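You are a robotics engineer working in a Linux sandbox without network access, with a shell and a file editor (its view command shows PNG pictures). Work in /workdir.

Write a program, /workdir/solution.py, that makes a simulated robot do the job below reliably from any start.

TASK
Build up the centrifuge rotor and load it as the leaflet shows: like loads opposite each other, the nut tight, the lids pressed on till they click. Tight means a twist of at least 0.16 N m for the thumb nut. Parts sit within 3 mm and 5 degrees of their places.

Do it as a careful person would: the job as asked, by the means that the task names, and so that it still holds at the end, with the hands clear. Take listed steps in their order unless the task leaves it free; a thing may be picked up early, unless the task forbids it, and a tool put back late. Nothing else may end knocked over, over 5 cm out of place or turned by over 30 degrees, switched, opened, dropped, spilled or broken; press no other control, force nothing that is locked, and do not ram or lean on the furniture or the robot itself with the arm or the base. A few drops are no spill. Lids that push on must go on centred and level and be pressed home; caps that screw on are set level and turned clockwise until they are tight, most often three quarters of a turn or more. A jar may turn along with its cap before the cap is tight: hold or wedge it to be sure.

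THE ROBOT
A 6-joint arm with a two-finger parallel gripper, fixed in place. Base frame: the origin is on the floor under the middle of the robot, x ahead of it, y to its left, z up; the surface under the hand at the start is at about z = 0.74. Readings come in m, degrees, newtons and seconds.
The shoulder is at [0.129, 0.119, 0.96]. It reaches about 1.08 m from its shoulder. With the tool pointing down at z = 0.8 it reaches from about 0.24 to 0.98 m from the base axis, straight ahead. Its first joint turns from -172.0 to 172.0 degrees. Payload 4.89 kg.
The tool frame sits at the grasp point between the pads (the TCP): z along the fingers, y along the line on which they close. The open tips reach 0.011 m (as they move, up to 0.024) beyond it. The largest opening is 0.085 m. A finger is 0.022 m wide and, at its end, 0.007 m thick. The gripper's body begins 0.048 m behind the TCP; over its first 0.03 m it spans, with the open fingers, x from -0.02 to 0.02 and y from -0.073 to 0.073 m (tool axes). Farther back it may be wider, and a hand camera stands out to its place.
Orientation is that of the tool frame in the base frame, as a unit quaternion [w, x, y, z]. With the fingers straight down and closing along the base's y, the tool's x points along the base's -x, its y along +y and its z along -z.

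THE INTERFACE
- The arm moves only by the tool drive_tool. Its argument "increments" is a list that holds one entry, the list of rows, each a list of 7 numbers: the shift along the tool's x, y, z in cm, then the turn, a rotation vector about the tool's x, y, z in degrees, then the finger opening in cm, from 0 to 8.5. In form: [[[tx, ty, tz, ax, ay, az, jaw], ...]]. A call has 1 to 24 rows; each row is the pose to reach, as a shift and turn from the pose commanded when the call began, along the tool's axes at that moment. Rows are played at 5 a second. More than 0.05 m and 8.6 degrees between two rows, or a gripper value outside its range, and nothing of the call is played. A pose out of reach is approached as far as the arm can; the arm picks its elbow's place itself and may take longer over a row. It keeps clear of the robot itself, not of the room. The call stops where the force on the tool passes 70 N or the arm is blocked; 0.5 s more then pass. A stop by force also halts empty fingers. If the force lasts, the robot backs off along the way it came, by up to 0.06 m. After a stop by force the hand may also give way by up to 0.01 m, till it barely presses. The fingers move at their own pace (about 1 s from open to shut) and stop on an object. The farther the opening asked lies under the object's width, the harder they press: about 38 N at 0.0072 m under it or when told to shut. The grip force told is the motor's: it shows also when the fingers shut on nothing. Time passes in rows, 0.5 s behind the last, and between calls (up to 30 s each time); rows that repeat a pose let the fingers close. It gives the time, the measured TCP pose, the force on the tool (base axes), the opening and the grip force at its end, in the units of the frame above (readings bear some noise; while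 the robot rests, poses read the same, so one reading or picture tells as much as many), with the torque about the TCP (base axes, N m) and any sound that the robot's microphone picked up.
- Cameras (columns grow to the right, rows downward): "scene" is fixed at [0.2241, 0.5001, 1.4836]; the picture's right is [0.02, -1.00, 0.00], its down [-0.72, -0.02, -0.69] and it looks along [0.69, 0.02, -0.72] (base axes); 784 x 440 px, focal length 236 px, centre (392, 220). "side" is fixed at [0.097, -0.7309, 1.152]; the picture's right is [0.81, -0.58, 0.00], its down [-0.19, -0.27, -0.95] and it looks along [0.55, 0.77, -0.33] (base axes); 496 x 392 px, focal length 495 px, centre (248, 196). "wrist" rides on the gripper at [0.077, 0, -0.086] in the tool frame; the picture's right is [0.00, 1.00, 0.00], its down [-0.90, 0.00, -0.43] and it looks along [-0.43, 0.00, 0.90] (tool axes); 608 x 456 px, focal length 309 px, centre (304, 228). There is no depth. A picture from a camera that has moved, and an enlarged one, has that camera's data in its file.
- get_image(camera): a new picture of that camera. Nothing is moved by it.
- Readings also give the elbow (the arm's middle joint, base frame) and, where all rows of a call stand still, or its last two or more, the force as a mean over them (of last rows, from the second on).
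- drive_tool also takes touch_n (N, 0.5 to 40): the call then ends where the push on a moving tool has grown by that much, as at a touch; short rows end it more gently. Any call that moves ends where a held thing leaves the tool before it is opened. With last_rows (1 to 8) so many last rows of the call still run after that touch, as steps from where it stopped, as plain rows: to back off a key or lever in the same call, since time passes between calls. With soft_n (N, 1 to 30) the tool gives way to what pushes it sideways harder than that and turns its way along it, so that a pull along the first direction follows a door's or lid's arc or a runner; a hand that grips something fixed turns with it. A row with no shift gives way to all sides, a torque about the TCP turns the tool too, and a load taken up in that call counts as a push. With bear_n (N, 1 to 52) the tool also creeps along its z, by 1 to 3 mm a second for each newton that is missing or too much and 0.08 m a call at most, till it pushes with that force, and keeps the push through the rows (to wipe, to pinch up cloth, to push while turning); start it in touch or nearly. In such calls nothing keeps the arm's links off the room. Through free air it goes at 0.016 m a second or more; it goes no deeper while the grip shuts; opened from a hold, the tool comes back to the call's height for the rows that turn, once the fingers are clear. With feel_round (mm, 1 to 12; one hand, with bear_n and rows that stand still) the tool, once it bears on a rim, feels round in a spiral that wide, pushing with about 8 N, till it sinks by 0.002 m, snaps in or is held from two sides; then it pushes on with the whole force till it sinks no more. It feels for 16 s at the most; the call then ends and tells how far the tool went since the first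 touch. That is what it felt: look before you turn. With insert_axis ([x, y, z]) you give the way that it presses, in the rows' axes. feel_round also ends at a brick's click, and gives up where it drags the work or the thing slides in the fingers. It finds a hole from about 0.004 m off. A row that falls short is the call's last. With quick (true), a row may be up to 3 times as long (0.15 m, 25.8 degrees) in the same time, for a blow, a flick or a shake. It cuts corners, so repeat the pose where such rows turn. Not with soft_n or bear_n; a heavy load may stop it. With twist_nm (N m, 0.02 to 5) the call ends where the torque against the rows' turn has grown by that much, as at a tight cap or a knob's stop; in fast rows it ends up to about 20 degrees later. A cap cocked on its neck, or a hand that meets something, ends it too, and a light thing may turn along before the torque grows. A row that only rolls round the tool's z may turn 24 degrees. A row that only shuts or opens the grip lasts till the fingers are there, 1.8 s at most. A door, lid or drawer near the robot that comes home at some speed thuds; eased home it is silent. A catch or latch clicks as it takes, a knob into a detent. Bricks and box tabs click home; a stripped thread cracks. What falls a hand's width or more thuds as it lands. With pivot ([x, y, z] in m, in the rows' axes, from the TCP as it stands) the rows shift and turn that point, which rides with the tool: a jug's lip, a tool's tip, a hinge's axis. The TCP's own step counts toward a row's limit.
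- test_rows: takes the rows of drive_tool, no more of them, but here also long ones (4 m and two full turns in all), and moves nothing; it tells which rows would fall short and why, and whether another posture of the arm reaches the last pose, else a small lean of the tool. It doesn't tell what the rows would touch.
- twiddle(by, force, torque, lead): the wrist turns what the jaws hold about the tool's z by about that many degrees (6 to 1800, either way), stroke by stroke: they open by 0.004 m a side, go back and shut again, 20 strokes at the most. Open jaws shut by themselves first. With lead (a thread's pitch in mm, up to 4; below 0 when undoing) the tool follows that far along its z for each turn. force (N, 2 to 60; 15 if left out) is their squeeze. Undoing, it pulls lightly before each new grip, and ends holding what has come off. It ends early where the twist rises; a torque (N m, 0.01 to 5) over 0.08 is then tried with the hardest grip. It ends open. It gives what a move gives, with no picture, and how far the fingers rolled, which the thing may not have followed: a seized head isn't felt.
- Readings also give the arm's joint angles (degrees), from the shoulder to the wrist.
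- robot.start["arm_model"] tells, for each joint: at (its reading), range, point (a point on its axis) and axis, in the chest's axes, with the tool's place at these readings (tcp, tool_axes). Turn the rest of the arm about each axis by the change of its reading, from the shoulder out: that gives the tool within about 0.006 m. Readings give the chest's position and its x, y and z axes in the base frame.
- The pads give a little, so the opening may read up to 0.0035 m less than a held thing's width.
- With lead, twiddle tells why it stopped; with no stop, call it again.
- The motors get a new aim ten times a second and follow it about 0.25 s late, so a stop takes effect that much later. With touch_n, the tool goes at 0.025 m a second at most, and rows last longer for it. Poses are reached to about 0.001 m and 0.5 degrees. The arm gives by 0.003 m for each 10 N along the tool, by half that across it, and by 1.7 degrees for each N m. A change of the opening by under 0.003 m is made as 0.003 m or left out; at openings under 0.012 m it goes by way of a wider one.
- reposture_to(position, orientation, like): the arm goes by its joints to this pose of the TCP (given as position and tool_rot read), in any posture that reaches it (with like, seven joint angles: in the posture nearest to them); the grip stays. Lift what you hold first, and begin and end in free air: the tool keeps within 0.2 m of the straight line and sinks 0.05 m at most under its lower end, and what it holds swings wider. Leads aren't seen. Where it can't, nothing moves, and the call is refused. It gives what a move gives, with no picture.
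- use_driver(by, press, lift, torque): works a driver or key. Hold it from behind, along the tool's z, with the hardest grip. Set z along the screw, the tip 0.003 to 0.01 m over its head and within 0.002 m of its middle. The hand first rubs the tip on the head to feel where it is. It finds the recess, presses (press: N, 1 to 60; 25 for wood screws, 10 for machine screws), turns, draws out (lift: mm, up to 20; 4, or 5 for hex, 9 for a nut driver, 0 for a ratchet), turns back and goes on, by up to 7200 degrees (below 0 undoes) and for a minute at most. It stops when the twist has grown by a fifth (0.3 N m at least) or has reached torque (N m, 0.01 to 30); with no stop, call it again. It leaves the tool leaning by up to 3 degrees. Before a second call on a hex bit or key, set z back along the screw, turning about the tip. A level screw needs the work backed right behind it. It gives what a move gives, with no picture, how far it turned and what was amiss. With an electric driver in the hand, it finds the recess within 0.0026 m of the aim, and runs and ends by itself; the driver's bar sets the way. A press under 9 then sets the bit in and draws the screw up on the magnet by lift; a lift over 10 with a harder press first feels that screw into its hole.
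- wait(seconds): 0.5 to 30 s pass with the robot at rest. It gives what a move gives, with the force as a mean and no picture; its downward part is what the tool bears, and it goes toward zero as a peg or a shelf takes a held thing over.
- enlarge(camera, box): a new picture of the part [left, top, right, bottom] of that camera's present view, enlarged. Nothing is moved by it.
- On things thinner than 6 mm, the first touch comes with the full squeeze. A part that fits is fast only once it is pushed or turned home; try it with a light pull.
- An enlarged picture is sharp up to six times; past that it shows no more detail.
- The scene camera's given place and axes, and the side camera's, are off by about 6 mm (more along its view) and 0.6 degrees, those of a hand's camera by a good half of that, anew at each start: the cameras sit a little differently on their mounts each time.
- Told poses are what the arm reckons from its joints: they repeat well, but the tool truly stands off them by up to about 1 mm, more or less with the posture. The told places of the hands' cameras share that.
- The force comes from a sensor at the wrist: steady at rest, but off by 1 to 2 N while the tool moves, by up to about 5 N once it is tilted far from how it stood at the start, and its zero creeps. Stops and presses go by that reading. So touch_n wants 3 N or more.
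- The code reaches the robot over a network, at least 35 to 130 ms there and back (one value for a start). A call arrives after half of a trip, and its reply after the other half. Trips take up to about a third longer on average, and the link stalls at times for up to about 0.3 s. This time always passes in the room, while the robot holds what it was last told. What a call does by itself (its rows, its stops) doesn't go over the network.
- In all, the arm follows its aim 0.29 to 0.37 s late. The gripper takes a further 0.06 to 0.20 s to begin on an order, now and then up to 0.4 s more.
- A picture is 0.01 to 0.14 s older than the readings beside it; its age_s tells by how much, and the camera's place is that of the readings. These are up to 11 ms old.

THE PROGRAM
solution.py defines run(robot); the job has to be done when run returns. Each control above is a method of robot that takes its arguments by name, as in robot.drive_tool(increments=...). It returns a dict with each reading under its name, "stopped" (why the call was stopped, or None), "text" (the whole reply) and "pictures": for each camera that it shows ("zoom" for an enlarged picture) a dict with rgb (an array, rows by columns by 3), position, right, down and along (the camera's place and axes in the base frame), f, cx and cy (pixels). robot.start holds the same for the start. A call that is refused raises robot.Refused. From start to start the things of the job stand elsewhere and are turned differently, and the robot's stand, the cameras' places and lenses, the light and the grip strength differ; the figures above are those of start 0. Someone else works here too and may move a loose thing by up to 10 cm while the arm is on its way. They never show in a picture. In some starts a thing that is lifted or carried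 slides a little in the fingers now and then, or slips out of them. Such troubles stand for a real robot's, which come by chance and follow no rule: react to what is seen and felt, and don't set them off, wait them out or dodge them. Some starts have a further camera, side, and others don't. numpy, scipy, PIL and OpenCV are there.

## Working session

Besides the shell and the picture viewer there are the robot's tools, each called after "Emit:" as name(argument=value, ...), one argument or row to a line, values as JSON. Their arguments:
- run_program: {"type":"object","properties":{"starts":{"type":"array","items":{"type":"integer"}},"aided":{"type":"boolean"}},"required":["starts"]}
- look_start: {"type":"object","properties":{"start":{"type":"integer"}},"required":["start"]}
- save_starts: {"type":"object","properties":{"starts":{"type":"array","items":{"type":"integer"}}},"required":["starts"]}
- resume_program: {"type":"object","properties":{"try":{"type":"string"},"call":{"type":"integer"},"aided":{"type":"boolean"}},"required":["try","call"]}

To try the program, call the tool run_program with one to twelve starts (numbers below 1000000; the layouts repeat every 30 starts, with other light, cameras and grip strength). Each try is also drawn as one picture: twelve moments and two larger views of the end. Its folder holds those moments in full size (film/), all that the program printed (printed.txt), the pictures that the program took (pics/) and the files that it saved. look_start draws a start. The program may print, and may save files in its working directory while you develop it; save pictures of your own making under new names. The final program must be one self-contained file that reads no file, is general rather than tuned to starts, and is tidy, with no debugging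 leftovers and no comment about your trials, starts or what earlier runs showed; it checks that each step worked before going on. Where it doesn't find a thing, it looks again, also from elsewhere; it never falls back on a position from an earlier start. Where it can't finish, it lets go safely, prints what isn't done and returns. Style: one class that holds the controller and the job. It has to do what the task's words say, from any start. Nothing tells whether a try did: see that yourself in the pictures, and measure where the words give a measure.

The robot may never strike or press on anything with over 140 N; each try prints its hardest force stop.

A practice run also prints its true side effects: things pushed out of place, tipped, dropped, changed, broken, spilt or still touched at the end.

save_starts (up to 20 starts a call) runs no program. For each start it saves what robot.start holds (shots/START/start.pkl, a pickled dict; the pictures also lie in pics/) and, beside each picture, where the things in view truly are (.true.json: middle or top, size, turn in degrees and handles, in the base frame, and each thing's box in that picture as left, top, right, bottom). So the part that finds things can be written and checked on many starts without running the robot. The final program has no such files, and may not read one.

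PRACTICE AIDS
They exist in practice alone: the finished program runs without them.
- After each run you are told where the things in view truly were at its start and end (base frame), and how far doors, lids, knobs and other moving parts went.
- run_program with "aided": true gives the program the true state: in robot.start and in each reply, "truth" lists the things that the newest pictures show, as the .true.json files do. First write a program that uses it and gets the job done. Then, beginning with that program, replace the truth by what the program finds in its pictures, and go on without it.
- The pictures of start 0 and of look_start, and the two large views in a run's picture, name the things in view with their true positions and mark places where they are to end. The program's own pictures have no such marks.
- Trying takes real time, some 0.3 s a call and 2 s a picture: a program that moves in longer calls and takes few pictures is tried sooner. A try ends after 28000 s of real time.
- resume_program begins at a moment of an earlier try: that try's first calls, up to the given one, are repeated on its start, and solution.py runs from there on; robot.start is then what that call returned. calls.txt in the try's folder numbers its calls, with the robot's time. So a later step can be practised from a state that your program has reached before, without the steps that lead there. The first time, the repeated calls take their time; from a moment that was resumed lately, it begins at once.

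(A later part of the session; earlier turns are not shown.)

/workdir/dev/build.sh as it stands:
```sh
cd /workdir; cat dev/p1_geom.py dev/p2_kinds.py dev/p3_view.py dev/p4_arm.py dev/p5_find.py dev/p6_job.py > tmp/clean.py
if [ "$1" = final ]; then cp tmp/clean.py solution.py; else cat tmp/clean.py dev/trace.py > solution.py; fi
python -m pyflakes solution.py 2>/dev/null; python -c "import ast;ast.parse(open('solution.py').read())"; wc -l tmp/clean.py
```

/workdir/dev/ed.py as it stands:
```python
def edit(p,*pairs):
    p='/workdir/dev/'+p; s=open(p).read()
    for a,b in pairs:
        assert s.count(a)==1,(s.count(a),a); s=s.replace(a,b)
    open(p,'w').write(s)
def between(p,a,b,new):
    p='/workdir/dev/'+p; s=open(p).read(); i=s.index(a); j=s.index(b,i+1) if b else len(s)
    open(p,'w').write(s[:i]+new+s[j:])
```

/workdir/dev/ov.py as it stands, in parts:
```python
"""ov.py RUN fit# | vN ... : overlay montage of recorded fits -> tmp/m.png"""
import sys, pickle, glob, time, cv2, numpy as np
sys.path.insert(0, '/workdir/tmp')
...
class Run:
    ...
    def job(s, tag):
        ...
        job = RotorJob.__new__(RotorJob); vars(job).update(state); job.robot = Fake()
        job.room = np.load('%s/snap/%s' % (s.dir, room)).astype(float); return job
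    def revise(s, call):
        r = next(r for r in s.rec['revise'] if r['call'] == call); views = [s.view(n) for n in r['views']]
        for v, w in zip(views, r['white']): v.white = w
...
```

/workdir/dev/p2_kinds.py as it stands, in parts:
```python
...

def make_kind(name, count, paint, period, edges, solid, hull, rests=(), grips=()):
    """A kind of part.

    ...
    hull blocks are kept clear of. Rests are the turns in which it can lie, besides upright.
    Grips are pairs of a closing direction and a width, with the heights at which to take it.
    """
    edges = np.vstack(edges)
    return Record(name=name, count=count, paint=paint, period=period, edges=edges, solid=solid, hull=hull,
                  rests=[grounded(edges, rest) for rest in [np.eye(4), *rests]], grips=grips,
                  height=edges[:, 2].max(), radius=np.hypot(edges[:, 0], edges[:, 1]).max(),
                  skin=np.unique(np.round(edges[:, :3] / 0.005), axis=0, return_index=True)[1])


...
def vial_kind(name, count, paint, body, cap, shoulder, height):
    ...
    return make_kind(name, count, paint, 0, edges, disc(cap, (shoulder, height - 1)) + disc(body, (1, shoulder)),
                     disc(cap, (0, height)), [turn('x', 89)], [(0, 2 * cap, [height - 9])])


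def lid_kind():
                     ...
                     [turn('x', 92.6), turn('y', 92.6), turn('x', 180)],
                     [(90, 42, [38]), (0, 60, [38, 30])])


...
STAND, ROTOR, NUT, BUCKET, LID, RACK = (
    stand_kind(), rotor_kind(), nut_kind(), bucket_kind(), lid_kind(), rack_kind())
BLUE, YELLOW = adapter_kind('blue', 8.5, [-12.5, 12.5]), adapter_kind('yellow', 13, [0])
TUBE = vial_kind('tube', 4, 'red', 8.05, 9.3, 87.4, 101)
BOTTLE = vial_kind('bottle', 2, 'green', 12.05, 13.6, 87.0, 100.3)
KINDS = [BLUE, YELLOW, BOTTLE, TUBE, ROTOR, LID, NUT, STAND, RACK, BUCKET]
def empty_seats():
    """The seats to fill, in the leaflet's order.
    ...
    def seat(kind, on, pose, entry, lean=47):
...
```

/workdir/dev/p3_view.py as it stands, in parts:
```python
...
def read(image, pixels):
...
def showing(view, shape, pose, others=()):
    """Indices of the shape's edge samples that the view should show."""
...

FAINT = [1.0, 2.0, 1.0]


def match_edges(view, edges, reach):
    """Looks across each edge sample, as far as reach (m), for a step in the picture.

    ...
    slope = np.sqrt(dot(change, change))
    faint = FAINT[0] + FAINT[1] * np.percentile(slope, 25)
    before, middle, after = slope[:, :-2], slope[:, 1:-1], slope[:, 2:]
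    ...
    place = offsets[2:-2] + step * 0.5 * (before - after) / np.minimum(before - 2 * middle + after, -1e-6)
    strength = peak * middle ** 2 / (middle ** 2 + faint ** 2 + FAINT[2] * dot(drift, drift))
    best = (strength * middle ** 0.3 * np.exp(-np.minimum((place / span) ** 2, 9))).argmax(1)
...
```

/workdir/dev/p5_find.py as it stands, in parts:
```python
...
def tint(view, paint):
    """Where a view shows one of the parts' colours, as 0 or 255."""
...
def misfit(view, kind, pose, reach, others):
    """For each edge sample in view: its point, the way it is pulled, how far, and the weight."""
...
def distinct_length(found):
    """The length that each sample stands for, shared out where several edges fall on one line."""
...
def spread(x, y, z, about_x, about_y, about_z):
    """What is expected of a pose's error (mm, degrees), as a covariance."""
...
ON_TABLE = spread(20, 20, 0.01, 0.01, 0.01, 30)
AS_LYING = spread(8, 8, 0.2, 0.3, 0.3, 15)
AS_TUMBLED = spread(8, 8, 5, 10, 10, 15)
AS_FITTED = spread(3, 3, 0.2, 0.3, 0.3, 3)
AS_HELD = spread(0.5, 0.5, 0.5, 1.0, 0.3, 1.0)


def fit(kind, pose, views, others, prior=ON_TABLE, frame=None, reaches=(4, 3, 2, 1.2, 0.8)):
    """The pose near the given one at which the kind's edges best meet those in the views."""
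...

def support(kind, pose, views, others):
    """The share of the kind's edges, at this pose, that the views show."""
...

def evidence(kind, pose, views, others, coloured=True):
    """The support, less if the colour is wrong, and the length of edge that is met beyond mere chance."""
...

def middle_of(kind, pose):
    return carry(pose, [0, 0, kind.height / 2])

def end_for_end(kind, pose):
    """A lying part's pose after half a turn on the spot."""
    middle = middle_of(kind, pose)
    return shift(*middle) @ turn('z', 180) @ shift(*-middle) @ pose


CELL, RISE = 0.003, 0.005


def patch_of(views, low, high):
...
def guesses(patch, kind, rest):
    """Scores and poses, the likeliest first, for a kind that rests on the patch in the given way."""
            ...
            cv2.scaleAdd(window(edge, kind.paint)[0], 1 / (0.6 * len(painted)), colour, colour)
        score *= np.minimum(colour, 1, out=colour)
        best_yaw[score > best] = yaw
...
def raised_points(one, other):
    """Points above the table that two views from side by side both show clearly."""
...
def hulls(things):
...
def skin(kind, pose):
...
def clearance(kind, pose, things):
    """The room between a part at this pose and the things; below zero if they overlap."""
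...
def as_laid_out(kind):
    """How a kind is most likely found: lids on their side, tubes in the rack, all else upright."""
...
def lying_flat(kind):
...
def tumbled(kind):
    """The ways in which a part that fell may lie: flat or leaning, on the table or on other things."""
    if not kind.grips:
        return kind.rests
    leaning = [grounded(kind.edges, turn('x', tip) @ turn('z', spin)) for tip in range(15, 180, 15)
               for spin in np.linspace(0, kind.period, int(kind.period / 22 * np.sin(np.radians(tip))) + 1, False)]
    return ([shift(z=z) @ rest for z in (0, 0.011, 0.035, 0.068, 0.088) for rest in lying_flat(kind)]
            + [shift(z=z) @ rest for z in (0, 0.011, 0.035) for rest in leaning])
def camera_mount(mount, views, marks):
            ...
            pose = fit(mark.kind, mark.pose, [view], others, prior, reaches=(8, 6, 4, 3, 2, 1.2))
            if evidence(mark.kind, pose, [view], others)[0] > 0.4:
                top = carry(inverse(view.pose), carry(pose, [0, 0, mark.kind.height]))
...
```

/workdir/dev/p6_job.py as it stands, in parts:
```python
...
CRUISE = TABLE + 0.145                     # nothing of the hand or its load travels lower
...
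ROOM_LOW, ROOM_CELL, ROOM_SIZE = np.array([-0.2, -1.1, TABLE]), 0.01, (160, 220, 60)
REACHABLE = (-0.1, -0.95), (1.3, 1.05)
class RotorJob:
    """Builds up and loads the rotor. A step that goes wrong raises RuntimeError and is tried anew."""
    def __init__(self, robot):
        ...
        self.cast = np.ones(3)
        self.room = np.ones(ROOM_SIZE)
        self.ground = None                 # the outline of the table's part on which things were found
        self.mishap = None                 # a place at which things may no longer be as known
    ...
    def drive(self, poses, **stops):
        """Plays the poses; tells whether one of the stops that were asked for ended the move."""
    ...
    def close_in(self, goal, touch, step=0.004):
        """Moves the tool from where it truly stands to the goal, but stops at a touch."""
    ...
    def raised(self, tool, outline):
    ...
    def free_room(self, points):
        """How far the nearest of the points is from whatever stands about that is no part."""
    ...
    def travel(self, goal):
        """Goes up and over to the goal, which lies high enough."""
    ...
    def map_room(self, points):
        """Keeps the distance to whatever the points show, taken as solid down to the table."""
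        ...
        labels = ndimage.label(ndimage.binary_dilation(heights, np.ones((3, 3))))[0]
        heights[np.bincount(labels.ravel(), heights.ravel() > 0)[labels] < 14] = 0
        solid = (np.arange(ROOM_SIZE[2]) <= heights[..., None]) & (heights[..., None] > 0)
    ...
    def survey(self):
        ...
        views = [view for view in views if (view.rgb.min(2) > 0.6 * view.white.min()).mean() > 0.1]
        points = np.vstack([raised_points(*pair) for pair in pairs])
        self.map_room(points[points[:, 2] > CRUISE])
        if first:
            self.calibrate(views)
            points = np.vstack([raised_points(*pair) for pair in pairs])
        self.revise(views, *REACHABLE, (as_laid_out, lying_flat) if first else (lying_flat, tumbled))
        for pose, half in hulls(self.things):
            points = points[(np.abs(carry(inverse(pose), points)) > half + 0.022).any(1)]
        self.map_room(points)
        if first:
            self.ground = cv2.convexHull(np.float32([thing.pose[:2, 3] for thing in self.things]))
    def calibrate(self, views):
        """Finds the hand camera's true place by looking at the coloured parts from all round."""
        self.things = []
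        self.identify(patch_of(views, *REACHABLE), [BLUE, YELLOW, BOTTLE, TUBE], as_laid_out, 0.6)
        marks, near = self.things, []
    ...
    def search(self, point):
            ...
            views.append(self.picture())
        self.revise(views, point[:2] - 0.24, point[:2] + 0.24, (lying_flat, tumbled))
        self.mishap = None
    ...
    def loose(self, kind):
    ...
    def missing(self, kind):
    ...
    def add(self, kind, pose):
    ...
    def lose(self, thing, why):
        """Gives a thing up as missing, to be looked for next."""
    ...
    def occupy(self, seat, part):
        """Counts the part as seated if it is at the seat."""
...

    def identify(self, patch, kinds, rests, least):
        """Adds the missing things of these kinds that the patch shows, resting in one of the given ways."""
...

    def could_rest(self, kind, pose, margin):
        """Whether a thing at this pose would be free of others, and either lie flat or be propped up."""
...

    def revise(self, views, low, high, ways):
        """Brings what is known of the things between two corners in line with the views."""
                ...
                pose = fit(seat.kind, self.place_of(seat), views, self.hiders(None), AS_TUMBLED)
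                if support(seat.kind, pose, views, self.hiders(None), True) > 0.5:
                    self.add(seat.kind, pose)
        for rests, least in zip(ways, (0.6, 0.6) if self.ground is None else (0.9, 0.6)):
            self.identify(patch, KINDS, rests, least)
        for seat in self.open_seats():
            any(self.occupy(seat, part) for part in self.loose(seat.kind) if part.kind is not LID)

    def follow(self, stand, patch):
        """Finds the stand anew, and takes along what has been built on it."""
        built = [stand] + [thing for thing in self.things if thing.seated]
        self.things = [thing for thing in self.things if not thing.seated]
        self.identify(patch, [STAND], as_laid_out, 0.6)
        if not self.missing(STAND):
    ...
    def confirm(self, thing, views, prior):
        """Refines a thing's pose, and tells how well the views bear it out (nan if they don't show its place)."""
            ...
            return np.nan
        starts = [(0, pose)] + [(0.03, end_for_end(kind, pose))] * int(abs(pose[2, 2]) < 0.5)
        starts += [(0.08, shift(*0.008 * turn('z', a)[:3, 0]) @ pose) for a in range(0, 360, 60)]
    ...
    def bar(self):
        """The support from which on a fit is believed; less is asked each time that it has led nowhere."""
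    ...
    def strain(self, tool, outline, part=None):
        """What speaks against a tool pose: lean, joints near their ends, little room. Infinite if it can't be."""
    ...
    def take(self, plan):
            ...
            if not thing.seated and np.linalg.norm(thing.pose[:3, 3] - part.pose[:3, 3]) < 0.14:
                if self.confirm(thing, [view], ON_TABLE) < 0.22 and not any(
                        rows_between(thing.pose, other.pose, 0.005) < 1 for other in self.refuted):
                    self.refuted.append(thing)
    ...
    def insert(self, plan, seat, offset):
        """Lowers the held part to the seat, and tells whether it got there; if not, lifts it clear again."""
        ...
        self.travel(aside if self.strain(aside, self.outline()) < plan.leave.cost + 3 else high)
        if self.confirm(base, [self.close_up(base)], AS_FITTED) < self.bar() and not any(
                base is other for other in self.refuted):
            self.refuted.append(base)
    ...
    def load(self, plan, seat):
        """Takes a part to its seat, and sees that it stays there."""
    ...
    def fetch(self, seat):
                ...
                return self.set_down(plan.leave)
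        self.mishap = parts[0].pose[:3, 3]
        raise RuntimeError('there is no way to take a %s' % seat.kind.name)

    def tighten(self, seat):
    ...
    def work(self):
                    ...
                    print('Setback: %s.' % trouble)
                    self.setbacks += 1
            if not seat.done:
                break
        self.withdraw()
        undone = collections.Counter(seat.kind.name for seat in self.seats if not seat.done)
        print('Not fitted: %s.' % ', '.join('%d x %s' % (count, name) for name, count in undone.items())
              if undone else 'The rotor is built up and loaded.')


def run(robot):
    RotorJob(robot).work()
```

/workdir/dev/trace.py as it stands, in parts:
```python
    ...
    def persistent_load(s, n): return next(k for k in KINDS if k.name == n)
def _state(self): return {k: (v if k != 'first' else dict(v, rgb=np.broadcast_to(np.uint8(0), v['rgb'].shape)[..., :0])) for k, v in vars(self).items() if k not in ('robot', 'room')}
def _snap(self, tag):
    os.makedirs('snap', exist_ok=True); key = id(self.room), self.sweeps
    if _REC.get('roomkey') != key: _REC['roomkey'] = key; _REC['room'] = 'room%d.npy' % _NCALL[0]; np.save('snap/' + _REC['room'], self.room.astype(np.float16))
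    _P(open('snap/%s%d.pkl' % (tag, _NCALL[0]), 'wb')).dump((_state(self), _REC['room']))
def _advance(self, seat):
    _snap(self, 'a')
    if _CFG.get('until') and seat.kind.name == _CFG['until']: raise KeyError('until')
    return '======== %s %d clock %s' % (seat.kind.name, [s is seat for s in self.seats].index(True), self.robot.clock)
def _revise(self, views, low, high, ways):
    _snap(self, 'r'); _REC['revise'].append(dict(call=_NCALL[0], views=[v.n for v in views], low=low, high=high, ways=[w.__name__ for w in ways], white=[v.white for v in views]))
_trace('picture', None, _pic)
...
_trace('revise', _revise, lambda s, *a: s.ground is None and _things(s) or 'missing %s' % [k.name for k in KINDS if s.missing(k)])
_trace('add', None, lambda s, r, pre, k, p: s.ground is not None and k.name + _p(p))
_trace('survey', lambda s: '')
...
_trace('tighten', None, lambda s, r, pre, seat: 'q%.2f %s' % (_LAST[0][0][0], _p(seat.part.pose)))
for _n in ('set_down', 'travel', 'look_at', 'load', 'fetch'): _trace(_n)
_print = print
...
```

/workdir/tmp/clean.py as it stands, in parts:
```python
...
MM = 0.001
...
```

View /workdir/tmp/m.png

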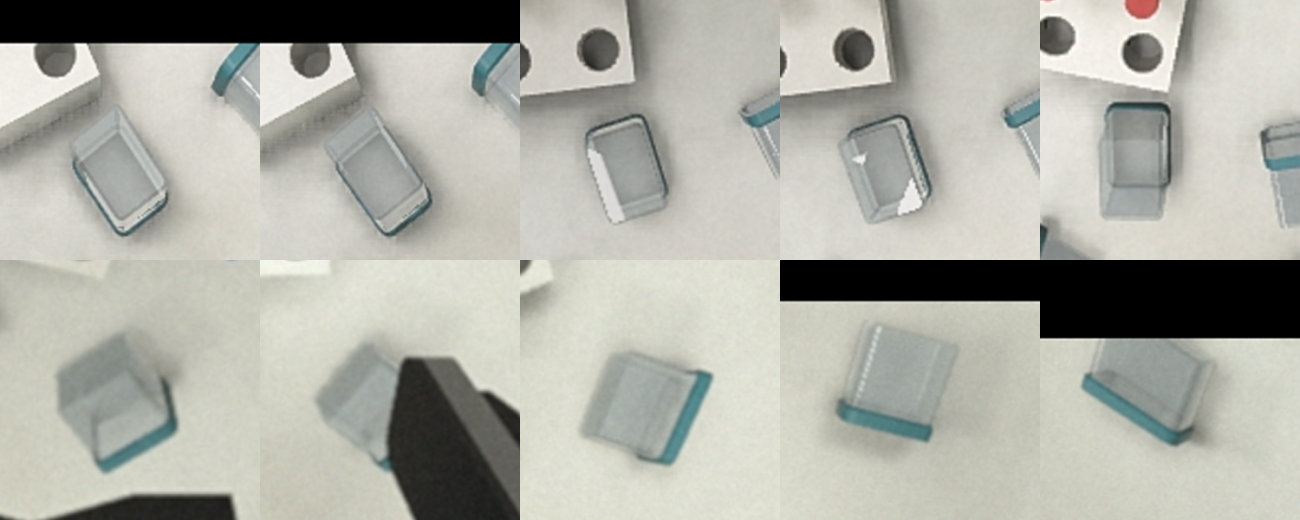

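```bash
cd /workdir && python - <<'E'
import sys; sys.path.insert(0,'dev')
from ed import *
edit('p3_view.py',("FAINT = [1.0, 2.0, 1.0]\n\n\n",""),("FAINT[0] + FAINT[1] * np.percentile(slope, 25)","1.5 + np.percentile(slope, 25)"),("FAINT[2] * dot","1.5 * dot"))
between('p5_find.py','def support','def middle_of','''def support(kind, pose, views, others, coloured=False):
    """How well the views bear out the kind at this pose.

    Gives the share of its edges that they show, less if asked and the colour is wrong, the
    length of these edges, and a rating that grows with both.
    """
    met = total = shown = painted = count = 1e-9
    for view in views:
        found = misfit(view, kind, pose, 1.0 * MM, others)
        if found:
            length = distinct_length(found)
            met, total, count = met + found.met @ length, total + length.sum(), count + 1
            if coloured:
                shown += read(tint(view, kind.paint), found.pixels[None])[0] / 255 @ (found.painted * length)
                painted += found.painted @ length
    met *= np.clip(shown / (0.35 * painted), kind.clear, 1)
    return Record(kind=kind, pose=pose, share=met / (total + 0.001), length=total + 0.001,
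                  rating=(met - CHANCE * total) / np.sqrt(count))


def best_fit(kind, starts, views, others, prior, frame=None):
    """The best share of edges shown and its pose, from pairs of a handicap and a pose to begin at."""
    best, rank, usual = None, -1, None
    for handicap, start in starts:
        if rank < 0.95 - 5 * handicap:
            found = support(kind, fit(kind, start, views, others, prior, frame), views, others)
            usual = usual or found.length
            value = CHANCE + (found.share - CHANCE) * min(found.length / usual, 1.5) - handicap
            if value > rank:
                best, rank = found, value
    return best.share, best.pose


''')
between('p5_find.py','def end_for_end','CELL, RISE','''def end_for_end(kind, pose):
    """A part's pose with its top where its foot is."""
    middle = middle_of(kind, pose)
    if abs(pose[2, 2]) < 0.5:
        return shift(*middle) @ turn('z', 180) @ shift(*-middle) @ pose
    return pose @ shift(z=kind.height) @ turn('x', 180)


''')
edit('p5_find.py',("evidence(mark.kind, pose, [view], others)[0] > 0.4","support(mark.kind, pose, [view], others, True).share > 0.4"),
("AS_HELD = spread(0.5, 0.5, 0.5, 1.0, 0.3, 1.0)\n","AS_HELD = spread(0.5, 0.5, 0.5, 1.0, 0.3, 1.0)\nCHANCE = 0.2                               # the share of edges that clutter shows anyway\n"),
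("score *= np.minimum(colour, 1, out=colour)","score *= np.clip(colour, kind.clear, 1, out=colour)"),
('''    return ([shift(z=z) @ rest for z in (0, 0.011, 0.035, 0.068, 0.088) for rest in lying_flat(kind)]''','''    return ([shift(z=z) @ rest for z in (0, 0.011, 0.035, 0.068, 0.088) for rest in kind.rests]'''),
('''    if not kind.grips:
        return kind.rests
''','''    if not kind.grips:
        return []
'''))
edit('p2_kinds.py',("rests=(), grips=()):","rests=(), grips=(), clear=0.0):"),
("with the heights at which to take it.\n","with the heights at which to take it.\n    Clear is how far it is believed in without its colour showing.\n"),
("grips=grips,\n","grips=grips, clear=clear,\n"),
("[(90, 42, [38]), (0, 60, [38, 30])])","[(90, 42, [38]), (0, 60, [38, 30])], 0.75)"),
("[turn('x', 89)], [(0, 2 * cap, [height - 9])])","[turn('x', 89)],\n                     [(0, 2 * cap, [height - 9]), (0, 2 * body, [60, 25])])"))
between('p6_job.py','    def identify','    def could_rest','''    def candidates(self, patch, kind, rests):
        """The poses in which the patch may show a thing of this kind that rests in one of the given ways."""
        hiders, count, found = self.hiders(None), 2 * self.missing(kind) + 6, []
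        groups = [list(guesses(patch, kind, rest)) for rest in rests(kind)]
        if rests is tumbled:
            groups, count = [sorted(itertools.chain(*groups), key=lambda guess: -guess[0])[:1500]], 70
        for group in groups:
            for pose in itertools.islice((pose for _, pose in group if self.could_rest(kind, pose, 8 * MM)), count):
                for start in [pose, end_for_end(kind, pose)][:2 if abs(pose[2, 2]) < 0.5 else 1]:
                    prior = AS_TUMBLED if rests is tumbled else ON_TABLE
                    fitted = fit(kind, start, patch.views, hiders, prior, reaches=(5, 4, 3, 2, 1.5))
                    found.append(support(kind, fitted, patch.views, hiders, True))
                    found[-1].rating *= 0.5 ** self.doubts(kind, fitted)
        return found

    def identify(self, patch, kinds, *rounds):
        """Adds the missing things of these kinds; a round has the ways they may rest and the support asked for."""
        found = []
        for rests, least in rounds:
            for kind in filter(self.missing, kinds):
                found += self.candidates(patch, kind, rests)
            for best in sorted(found, key=lambda entry: -entry.rating):
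                if best.share > least and self.missing(best.kind) and self.could_rest(best.kind, best.pose, 3 * MM):
                    self.add(best.kind, best.pose)

    def doubts(self, kind, pose):
        """How often a thing that was thought to be at this pose has not been found there."""
        return sum(thing.kind is kind and rows_between(thing.pose, pose, 0.005) < 1 for thing in self.refuted)

''')
edit('p6_job.py',
("def revise(self, views, low, high, ways):","def revise(self, views, low, high, *rounds):"),
("if support(seat.kind, pose, views, self.hiders(None), True) > 0.5:","if support(seat.kind, pose, views, self.hiders(None), True).share > 0.45:"),
('''        for rests, least in zip(ways, (0.6, 0.6) if self.ground is None else (0.9, 0.6)):
            self.identify(patch, KINDS, rests, least)
''','''        self.identify(patch, KINDS, *rounds)
'''),
('''            any(self.occupy(seat, part) for part in self.loose(seat.kind) if part.kind is not LID)
''','''            any(self.occupy(seat, part) for part in self.loose(seat.kind) if part.kind is not LID)
        for pose, half in hulls(self.things):
            self.clutter = self.clutter[(np.abs(carry(inverse(pose), self.clutter)) > half + 0.022).any(1)]
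        self.map_room(self.clutter)
'''),
("self.identify(patch, [STAND], as_laid_out, 0.6)","self.identify(patch, [STAND], (as_laid_out, 0.3))"),
("[BLUE, YELLOW, BOTTLE, TUBE], as_laid_out, 0.6)","[BLUE, YELLOW, BOTTLE, TUBE], (as_laid_out, 0.35))"),
("point[:2] + 0.24, (lying_flat, tumbled))","point[:2] + 0.24, (lying_flat, 0.42), (tumbled, 0.3))"),
('''        points = np.vstack([raised_points(*pair) for pair in pairs])
        self.map_room(points[points[:, 2] > CRUISE])
        if first:
            self.calibrate(views)
            points = np.vstack([raised_points(*pair) for pair in pairs])
        self.revise(views, *REACHABLE, (as_laid_out, lying_flat) if first else (lying_flat, tumbled))
        for pose, half in hulls(self.things):
            points = points[(np.abs(carry(inverse(pose), points)) > half + 0.022).any(1)]
        self.map_room(points)
''','''        if first:
            points = np.vstack([raised_points(*pair) for pair in pairs])
            self.map_room(points[points[:, 2] > CRUISE])
            self.calibrate(views)
        self.clutter = np.vstack([raised_points(*pair) for pair in pairs])
        self.revise(views, *REACHABLE, *[(as_laid_out, 0.4)] * first, (lying_flat, 0.28))
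'''),
("        self.room = np.ones(ROOM_SIZE)\n        self.ground","        self.room, self.clutter = np.ones(ROOM_SIZE), None\n        self.ground"),
("[labels] < 14] = 0","[labels] < 30] = 0"),
("[(0.03, end_for_end(kind, pose))] * int(abs(pose[2, 2]) < 0.5)","[(0.03, end_for_end(kind, pose))] * (prior is AS_LYING and kind.period == 180)"),
('''                if self.confirm(thing, [view], ON_TABLE) < 0.22 and not any(
                        rows_between(thing.pose, other.pose, 0.005) < 1 for other in self.refuted):''',
'''                if self.confirm(thing, [view], ON_TABLE) < 0.22 and not self.doubts(thing.kind, thing.pose):'''),
('''< self.bar() and not any(
                base is other for other in self.refuted):''','''< self.bar() and not self.doubts(base.kind, base.pose):'''),
('''        self.mishap = parts[0].pose[:3, 3]
        raise RuntimeError('there is no way to take a %s' % seat.kind.name)
''','''        self.setbacks += 1
        self.drag(parts[self.setbacks % len(parts)])

    def drag(self, part):
        """Presses the shut fingertips lightly on a part that can't be gripped, and draws it into the open."""
        points, others, options = skin(part.kind, part.pose), self.others(part), []
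        middle, outline = middle_of(part.kind, part.pose), hand_points(4)
        top = points[np.argsort(np.linalg.norm(points - middle, axis=1))[:len(points) // 2], 2].max()
        now = clearance(part.kind, part.pose, others)
        for way in (0.04 * turn('z', a)[:3, 0] for a in range(0, 360, 30)):
            rooms = [min(clearance(part.kind, shift(*t * way) @ part.pose, others), self.free_room(points + t * way))
                     for t in (0.3, 0.65, 1)]
            inside = min(cv2.pointPolygonTest(self.ground, (middle + way)[:2].tolist(), True), 0.03)
            for yaw, lean in itertools.product(range(-180, 180, 45), (0, 25)):
                tool = hand_at(*middle[:2], top, heading(way) + yaw, lean) @ shift(z=-tip_reach(0.004))
                if min(rooms) > min(now, 0) - 2 * MM:
                    cost = max(self.strain(pose, outline, part)
                               for pose in (tool, shift(*way) @ tool, self.raised(tool, outline)))
                    options.append((cost - 300 * min(rooms[-1], 0.03) - 200 * inside, tool, way))
        cost, tool, way = min(options, key=lambda option: option[0], default=(np.inf, None, None))
        if cost < np.inf:
            self.jaw = 0.004
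            self.travel(self.raised(tool, outline))
            self.close_in(shift(z=0.01) @ tool, 5)
            self.close_in(shift(z=-0.012) @ tool, 4, 0.0015)
            self.drive(line(self.aim, shift(*way) @ self.aim, 0.004), touch_n=10)
            part.pose = shift(*way) @ part.pose
        else:
            self.refuted.append(part)
            self.setbacks += 2
        self.lose(part, 'could not be gripped where it lay')
'''))
edit('trace.py',("def _revise(self, views, low, high, ways):","def _revise(self, views, low, high, *rounds):"),("ways=[w.__name__ for w in ways]","ways=[(w.__name__, l) for w, l in rounds]"),
("    _snap(self, 'a')\n","    _snap(self, 'a')\n    if time.time() - _T0 > _CFG.get('limit', 3000): raise KeyError('time limit')\n"),
("if k not in ('robot', 'room')}","if k not in ('robot', 'room', 'clutter')}"),
("key = id(self.room), self.sweeps","key = float(self.room.sum()), self.clutter is None or len(self.clutter)"),
("np.save('snap/' + _REC['room'], self.room.astype(np.float16))","np.save('snap/' + _REC['room'], self.room.astype(np.float16)); np.save('snap/c' + _REC['room'], np.zeros((0, 3)) if self.clutter is None else self.clutter.astype(np.float32))"),
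(".astype(float)\n        else",".astype(float)\n            _c = '/workdir/runs/%s/snap/c%s' % (folder, room); job.clutter = np.load(_c).astype(float) if os.path.exists(_c) else np.repeat(np.argwhere(job.room == 0) * ROOM_CELL + ROOM_LOW, 4, 0)\n        else"),
("'set_down', 'travel', 'look_at', 'load', 'fetch'","'set_down', 'travel', 'look_at', 'load', 'fetch', 'drag'"),
("_trace('add', None, lambda s, r, pre, k, p: s.ground is not None and k.name + _p(p))","_FOUND = []\n_trace('candidates', None, lambda s, r, *a: _FOUND.extend(r))\n_trace('add', None, lambda s, r, pre, k, p: s.ground is not None and k.name + _p(p) + ''.join(' q%.2f r%.2f' % (f.share, f.rating) for f in _FOUND if f.pose is p))"))
edit('ov.py',("astype(float); return job","astype(float)\n        c = '%s/snap/c%s' % (s.dir, room); job.clutter = np.load(c).astype(float) if os.path.exists(c) else np.repeat(np.argwhere(job.room == 0) * ROOM_CELL + ROOM_LOW, 4, 0)\n        return job"),("import sys, pickle","import os, sys, pickle"))
E
sh dev/build.sh
cat > tmp/sv.py <<'E'
# first surveys offline
import sys; sys.path.insert(0,'dev')
from ov import *
for name in sys.argv[1:]:
    r=Run(name); t0=time.process_time()
    views=[r.view(n) for n in range(28)]; cast=r.meta[30]['white']/r.meta[30]['white'].mean()
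    for v in views: v.white=cast*v.white.mean()
    job=RotorJob.__new__(RotorJob); job.seats,job.things,job.held,job.refuted,job.ground=empty_seats(),[],None,[],None
    job.clutter=np.vstack([raised_points(a,b) for a,b in zip(views[::2],views[1::2])]); job.map_room(job.clutter[job.clutter[:,2]>CRUISE])
    views=[v for v in views if (v.rgb.min(2) > 0.6 * v.white.min()).mean() > 0.1]
    F=[]; c=job.candidates; job.candidates=lambda *a:(lambda x:(F.extend(x),x)[1])(c(*a))
    job.revise(views,*REACHABLE,(as_laid_out,.4),(lying_flat,.28))
    out=[]
    for k in KINDS:
        acc=[f for f in F if any(t.pose is f.pose for t in job.things) and f.kind is k]
        rej=[f for f in F if f.kind is k and job.could_rest(k,f.pose,.003) and not any(np.linalg.norm(middle_of(k,f.pose)-middle_of(k,a.pose))<.015 for a in acc)]
        b=max(rej,key=lambda f:f.rating,default=Record(share=0,rating=0))
        out.append('%s%s %d/%d %d/%d'%(k.name[:3],'!'*job.missing(k)+'^'*sum(abs(f.pose[2,2]-as_laid_out(k)[0][2,2])>.1 for f in acc),100*min([f.share for f in acc],default=0),100*b.share,100*min([f.rating for f in acc],default=0),100*b.rating))
    print(name[4:],'|'.join(out),'%ds'%(time.process_time()-t0),flush=True)
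E
(python tmp/sv.py 015_start11 015_start5 015_start0 015_start27 013_start3 > tmp/a.txt 2>&1 &  python tmp/sv.py 015_start1 015_start4 015_start8 012_start2 013_start7 > tmp/b.txt 2>&1; wait); cat tmp/a.txt tmp/b.txt
```

```text
1579 tmp/clean.py
start11 blu 67/26 55/7|yel 64/18 60/-2|bot 60/0 20/0|tub 45/16 6/-1|rot 56/9 188/-29|lid^ 38/17 22/0|nut 75/0 21/0|sta 49/13 72/-16|rac 68/0 77/0|buc 41/23 15/2 64s
start5 blu 58/22 34/2|yel 56/14 26/-4|bot 55/0 13/0|tub 49/32 5/4|rot 43/14 90/-25|lid 46/18 21/-1|nut 57/0 13/0|sta 48/15 66/-10|rac 60/0 72/0|buc 34/24 8/4 76s
start0 blu 72/27 44/7|yel 67/14 40/-5|bot 68/0 19/0|tub 41/24 5/1|rot 62/9 189/-31|lid 58/15 34/-3|nut 80/0 29/0|sta 54/19 86/0|rac 66/0 84/0|buc 44/22 20/2 53s
start27 blu 70/28 36/6|yel 68/3 44/-9|bot 58/0 17/0|tub 42/7 9/-4|rot 56/8 162/-44|lid 53/13 34/-2|nut 77/16 21/0|sta 51/21 77/5|rac 66/0 90/0|buc 40/21 19/1 46s
start3 blu 72/24 48/4|yel 65/17 41/-1|bot 65/0 19/0|tub 41/17 6/0|rot 57/3 205/-75|lid 52/42 35/4|nut 78/0 22/0|sta 54/18 96/-3|rac 64/18 81/-2|buc 48/26 20/7 40s
start1 blu 68/27 41/5|yel 68/0 36/0|bot 62/0 20/0|tub 40/34 5/7|rot 58/8 197/-32|lid 54/13 30/-3|nut 74/0 24/0|sta 51/19 75/0|rac 68/0 86/0|buc 44/25 16/6 56s
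start4 blu 61/22 58/3|yel 64/19 34/0|bot 56/0 23/0|tub 42/21 5/0|rot 56/9 169/-20|lid 52/14 35/-1|nut 76/0 16/0|sta 51/14 83/-14|rac 64/21 75/2|buc 37/25 11/4 60s
start8 blu 62/23 45/3|yel 60/11 30/-7|bot 65/0 16/0|tub 40/40 6/3|rot 50/1 118/-86|lid 51/17 33/-2|nut 69/0 20/0|sta 48/15 77/-9|rac 60/20 68/1|buc 38/27 14/7 67s
start2 blu 66/14 47/-1|yel 64/0 33/0|bot 63/0 17/0|tub 42/23 6/0|rot 56/10 199/-27|lid 51/17 30/0|nut 75/0 27/0|sta 52/17 87/-7|rac 62/22 76/3|buc 44/28 21/8 50s
start7 blu 56/21 39/1|yel 57/6 28/-10|bot 61/0 15/0|tub 40/28 6/3|rot 45/5 97/-30|lid 47/21 29/0|nut 61/0 16/0|sta 46/16 70/-7|rac 62/0 67/0|buc 34/28 11/5 64s
```

```bash
cd /workdir; ls; ls dev runs tmp | head -120; wc -l dev/*.py; cat tmp/cfg.json
```

```text
dev
old
pics
runs
shots
solution.py
start0
tmp
dev:
arm0.py
base.py
build.sh
cal0.py
cal1.py
data.py
e1.py
e2.py
e3.py
e4.py
e5.py
e6.py
e7.py
e8.py
ed.py
fing.py
lg.sh
measure.py
mont.py
ov.py
p1_geom.py
p2_kinds.py
p3_view.py
p4_arm.py
p5_find.py
p6_job.py
pm.py
rect.py
sb.sh
trace.py

runs:
003_start0
004_start0
005_start0
006_start0
007_start0
008_start0
009_start0
010_start0
011_start0
011_start11
011_start13
011_start2
011_start27
011_start6
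012_start0
012_start11
012_start2
013_start1
013_start27
013_start3
013_start4
013_start5
013_start7
014_start5
015_start0
015_start1
015_start11
015_start27
015_start4
015_start5
015_start8

tmp:
a.py
a.txt
b.txt
cal0.pkl
cal11.pkl
cal13.pkl
cal2.pkl
cal27.pkl
cal6.pkl
cand_015_start11_519.pkl
cand_015_start1_412.pkl
cand_015_start27_183.pkl
cand_015_start27_207.pkl
cand_015_start27_253.pkl
cand_015_start4_191.pkl
cand_015_start4_310.pkl
cand_015_start4_739.pkl
cand_015_start5_215.pkl
cand_015_start5_281.pkl
cfg.json
clean.py
edit1.py
ev.py
jaw.txt
known0.pkl
known11.pkl
known13.pkl
known2.pkl
known27.pkl
known6.pkl
m.png
m1.png
m2.png
meas.pkl
mon.txt
probe.py
reg.py
scenes0.png
scenes1.png
scenes2.png
scenes3.png
scenes4.png
sv.py
t.py
t2.py
t3.py
t4.py
t5.py
t6.py
t7.py
t8.py
v1.py
v2.py
v3.py
    35 dev/arm0.py
    62 dev/base.py
    10 dev/cal0.py
    46 dev/cal1.py
    10 dev/data.py
    15 dev/e1.py
    24 dev/e2.py
    23 dev/e3.py
    14 dev/e4.py
    34 dev/e5.py
    24 dev/e6.py
    24 dev/e7.py
    46 dev/e8.py
     8 dev/ed.py
    16 dev/fing.py
    96 dev/measure.py
    13 dev/mont.py
    63 dev/ov.py
   162 dev/p1_geom.py
   142 dev/p2_kinds.py
    84 dev/p3_view.py
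   123 dev/p4_arm.py
   316 dev/p5_find.py
   752 dev/p6_job.py
    14 dev/pm.py
    47 dev/rect.py
   111 dev/trace.py
  2314 total
{}
```

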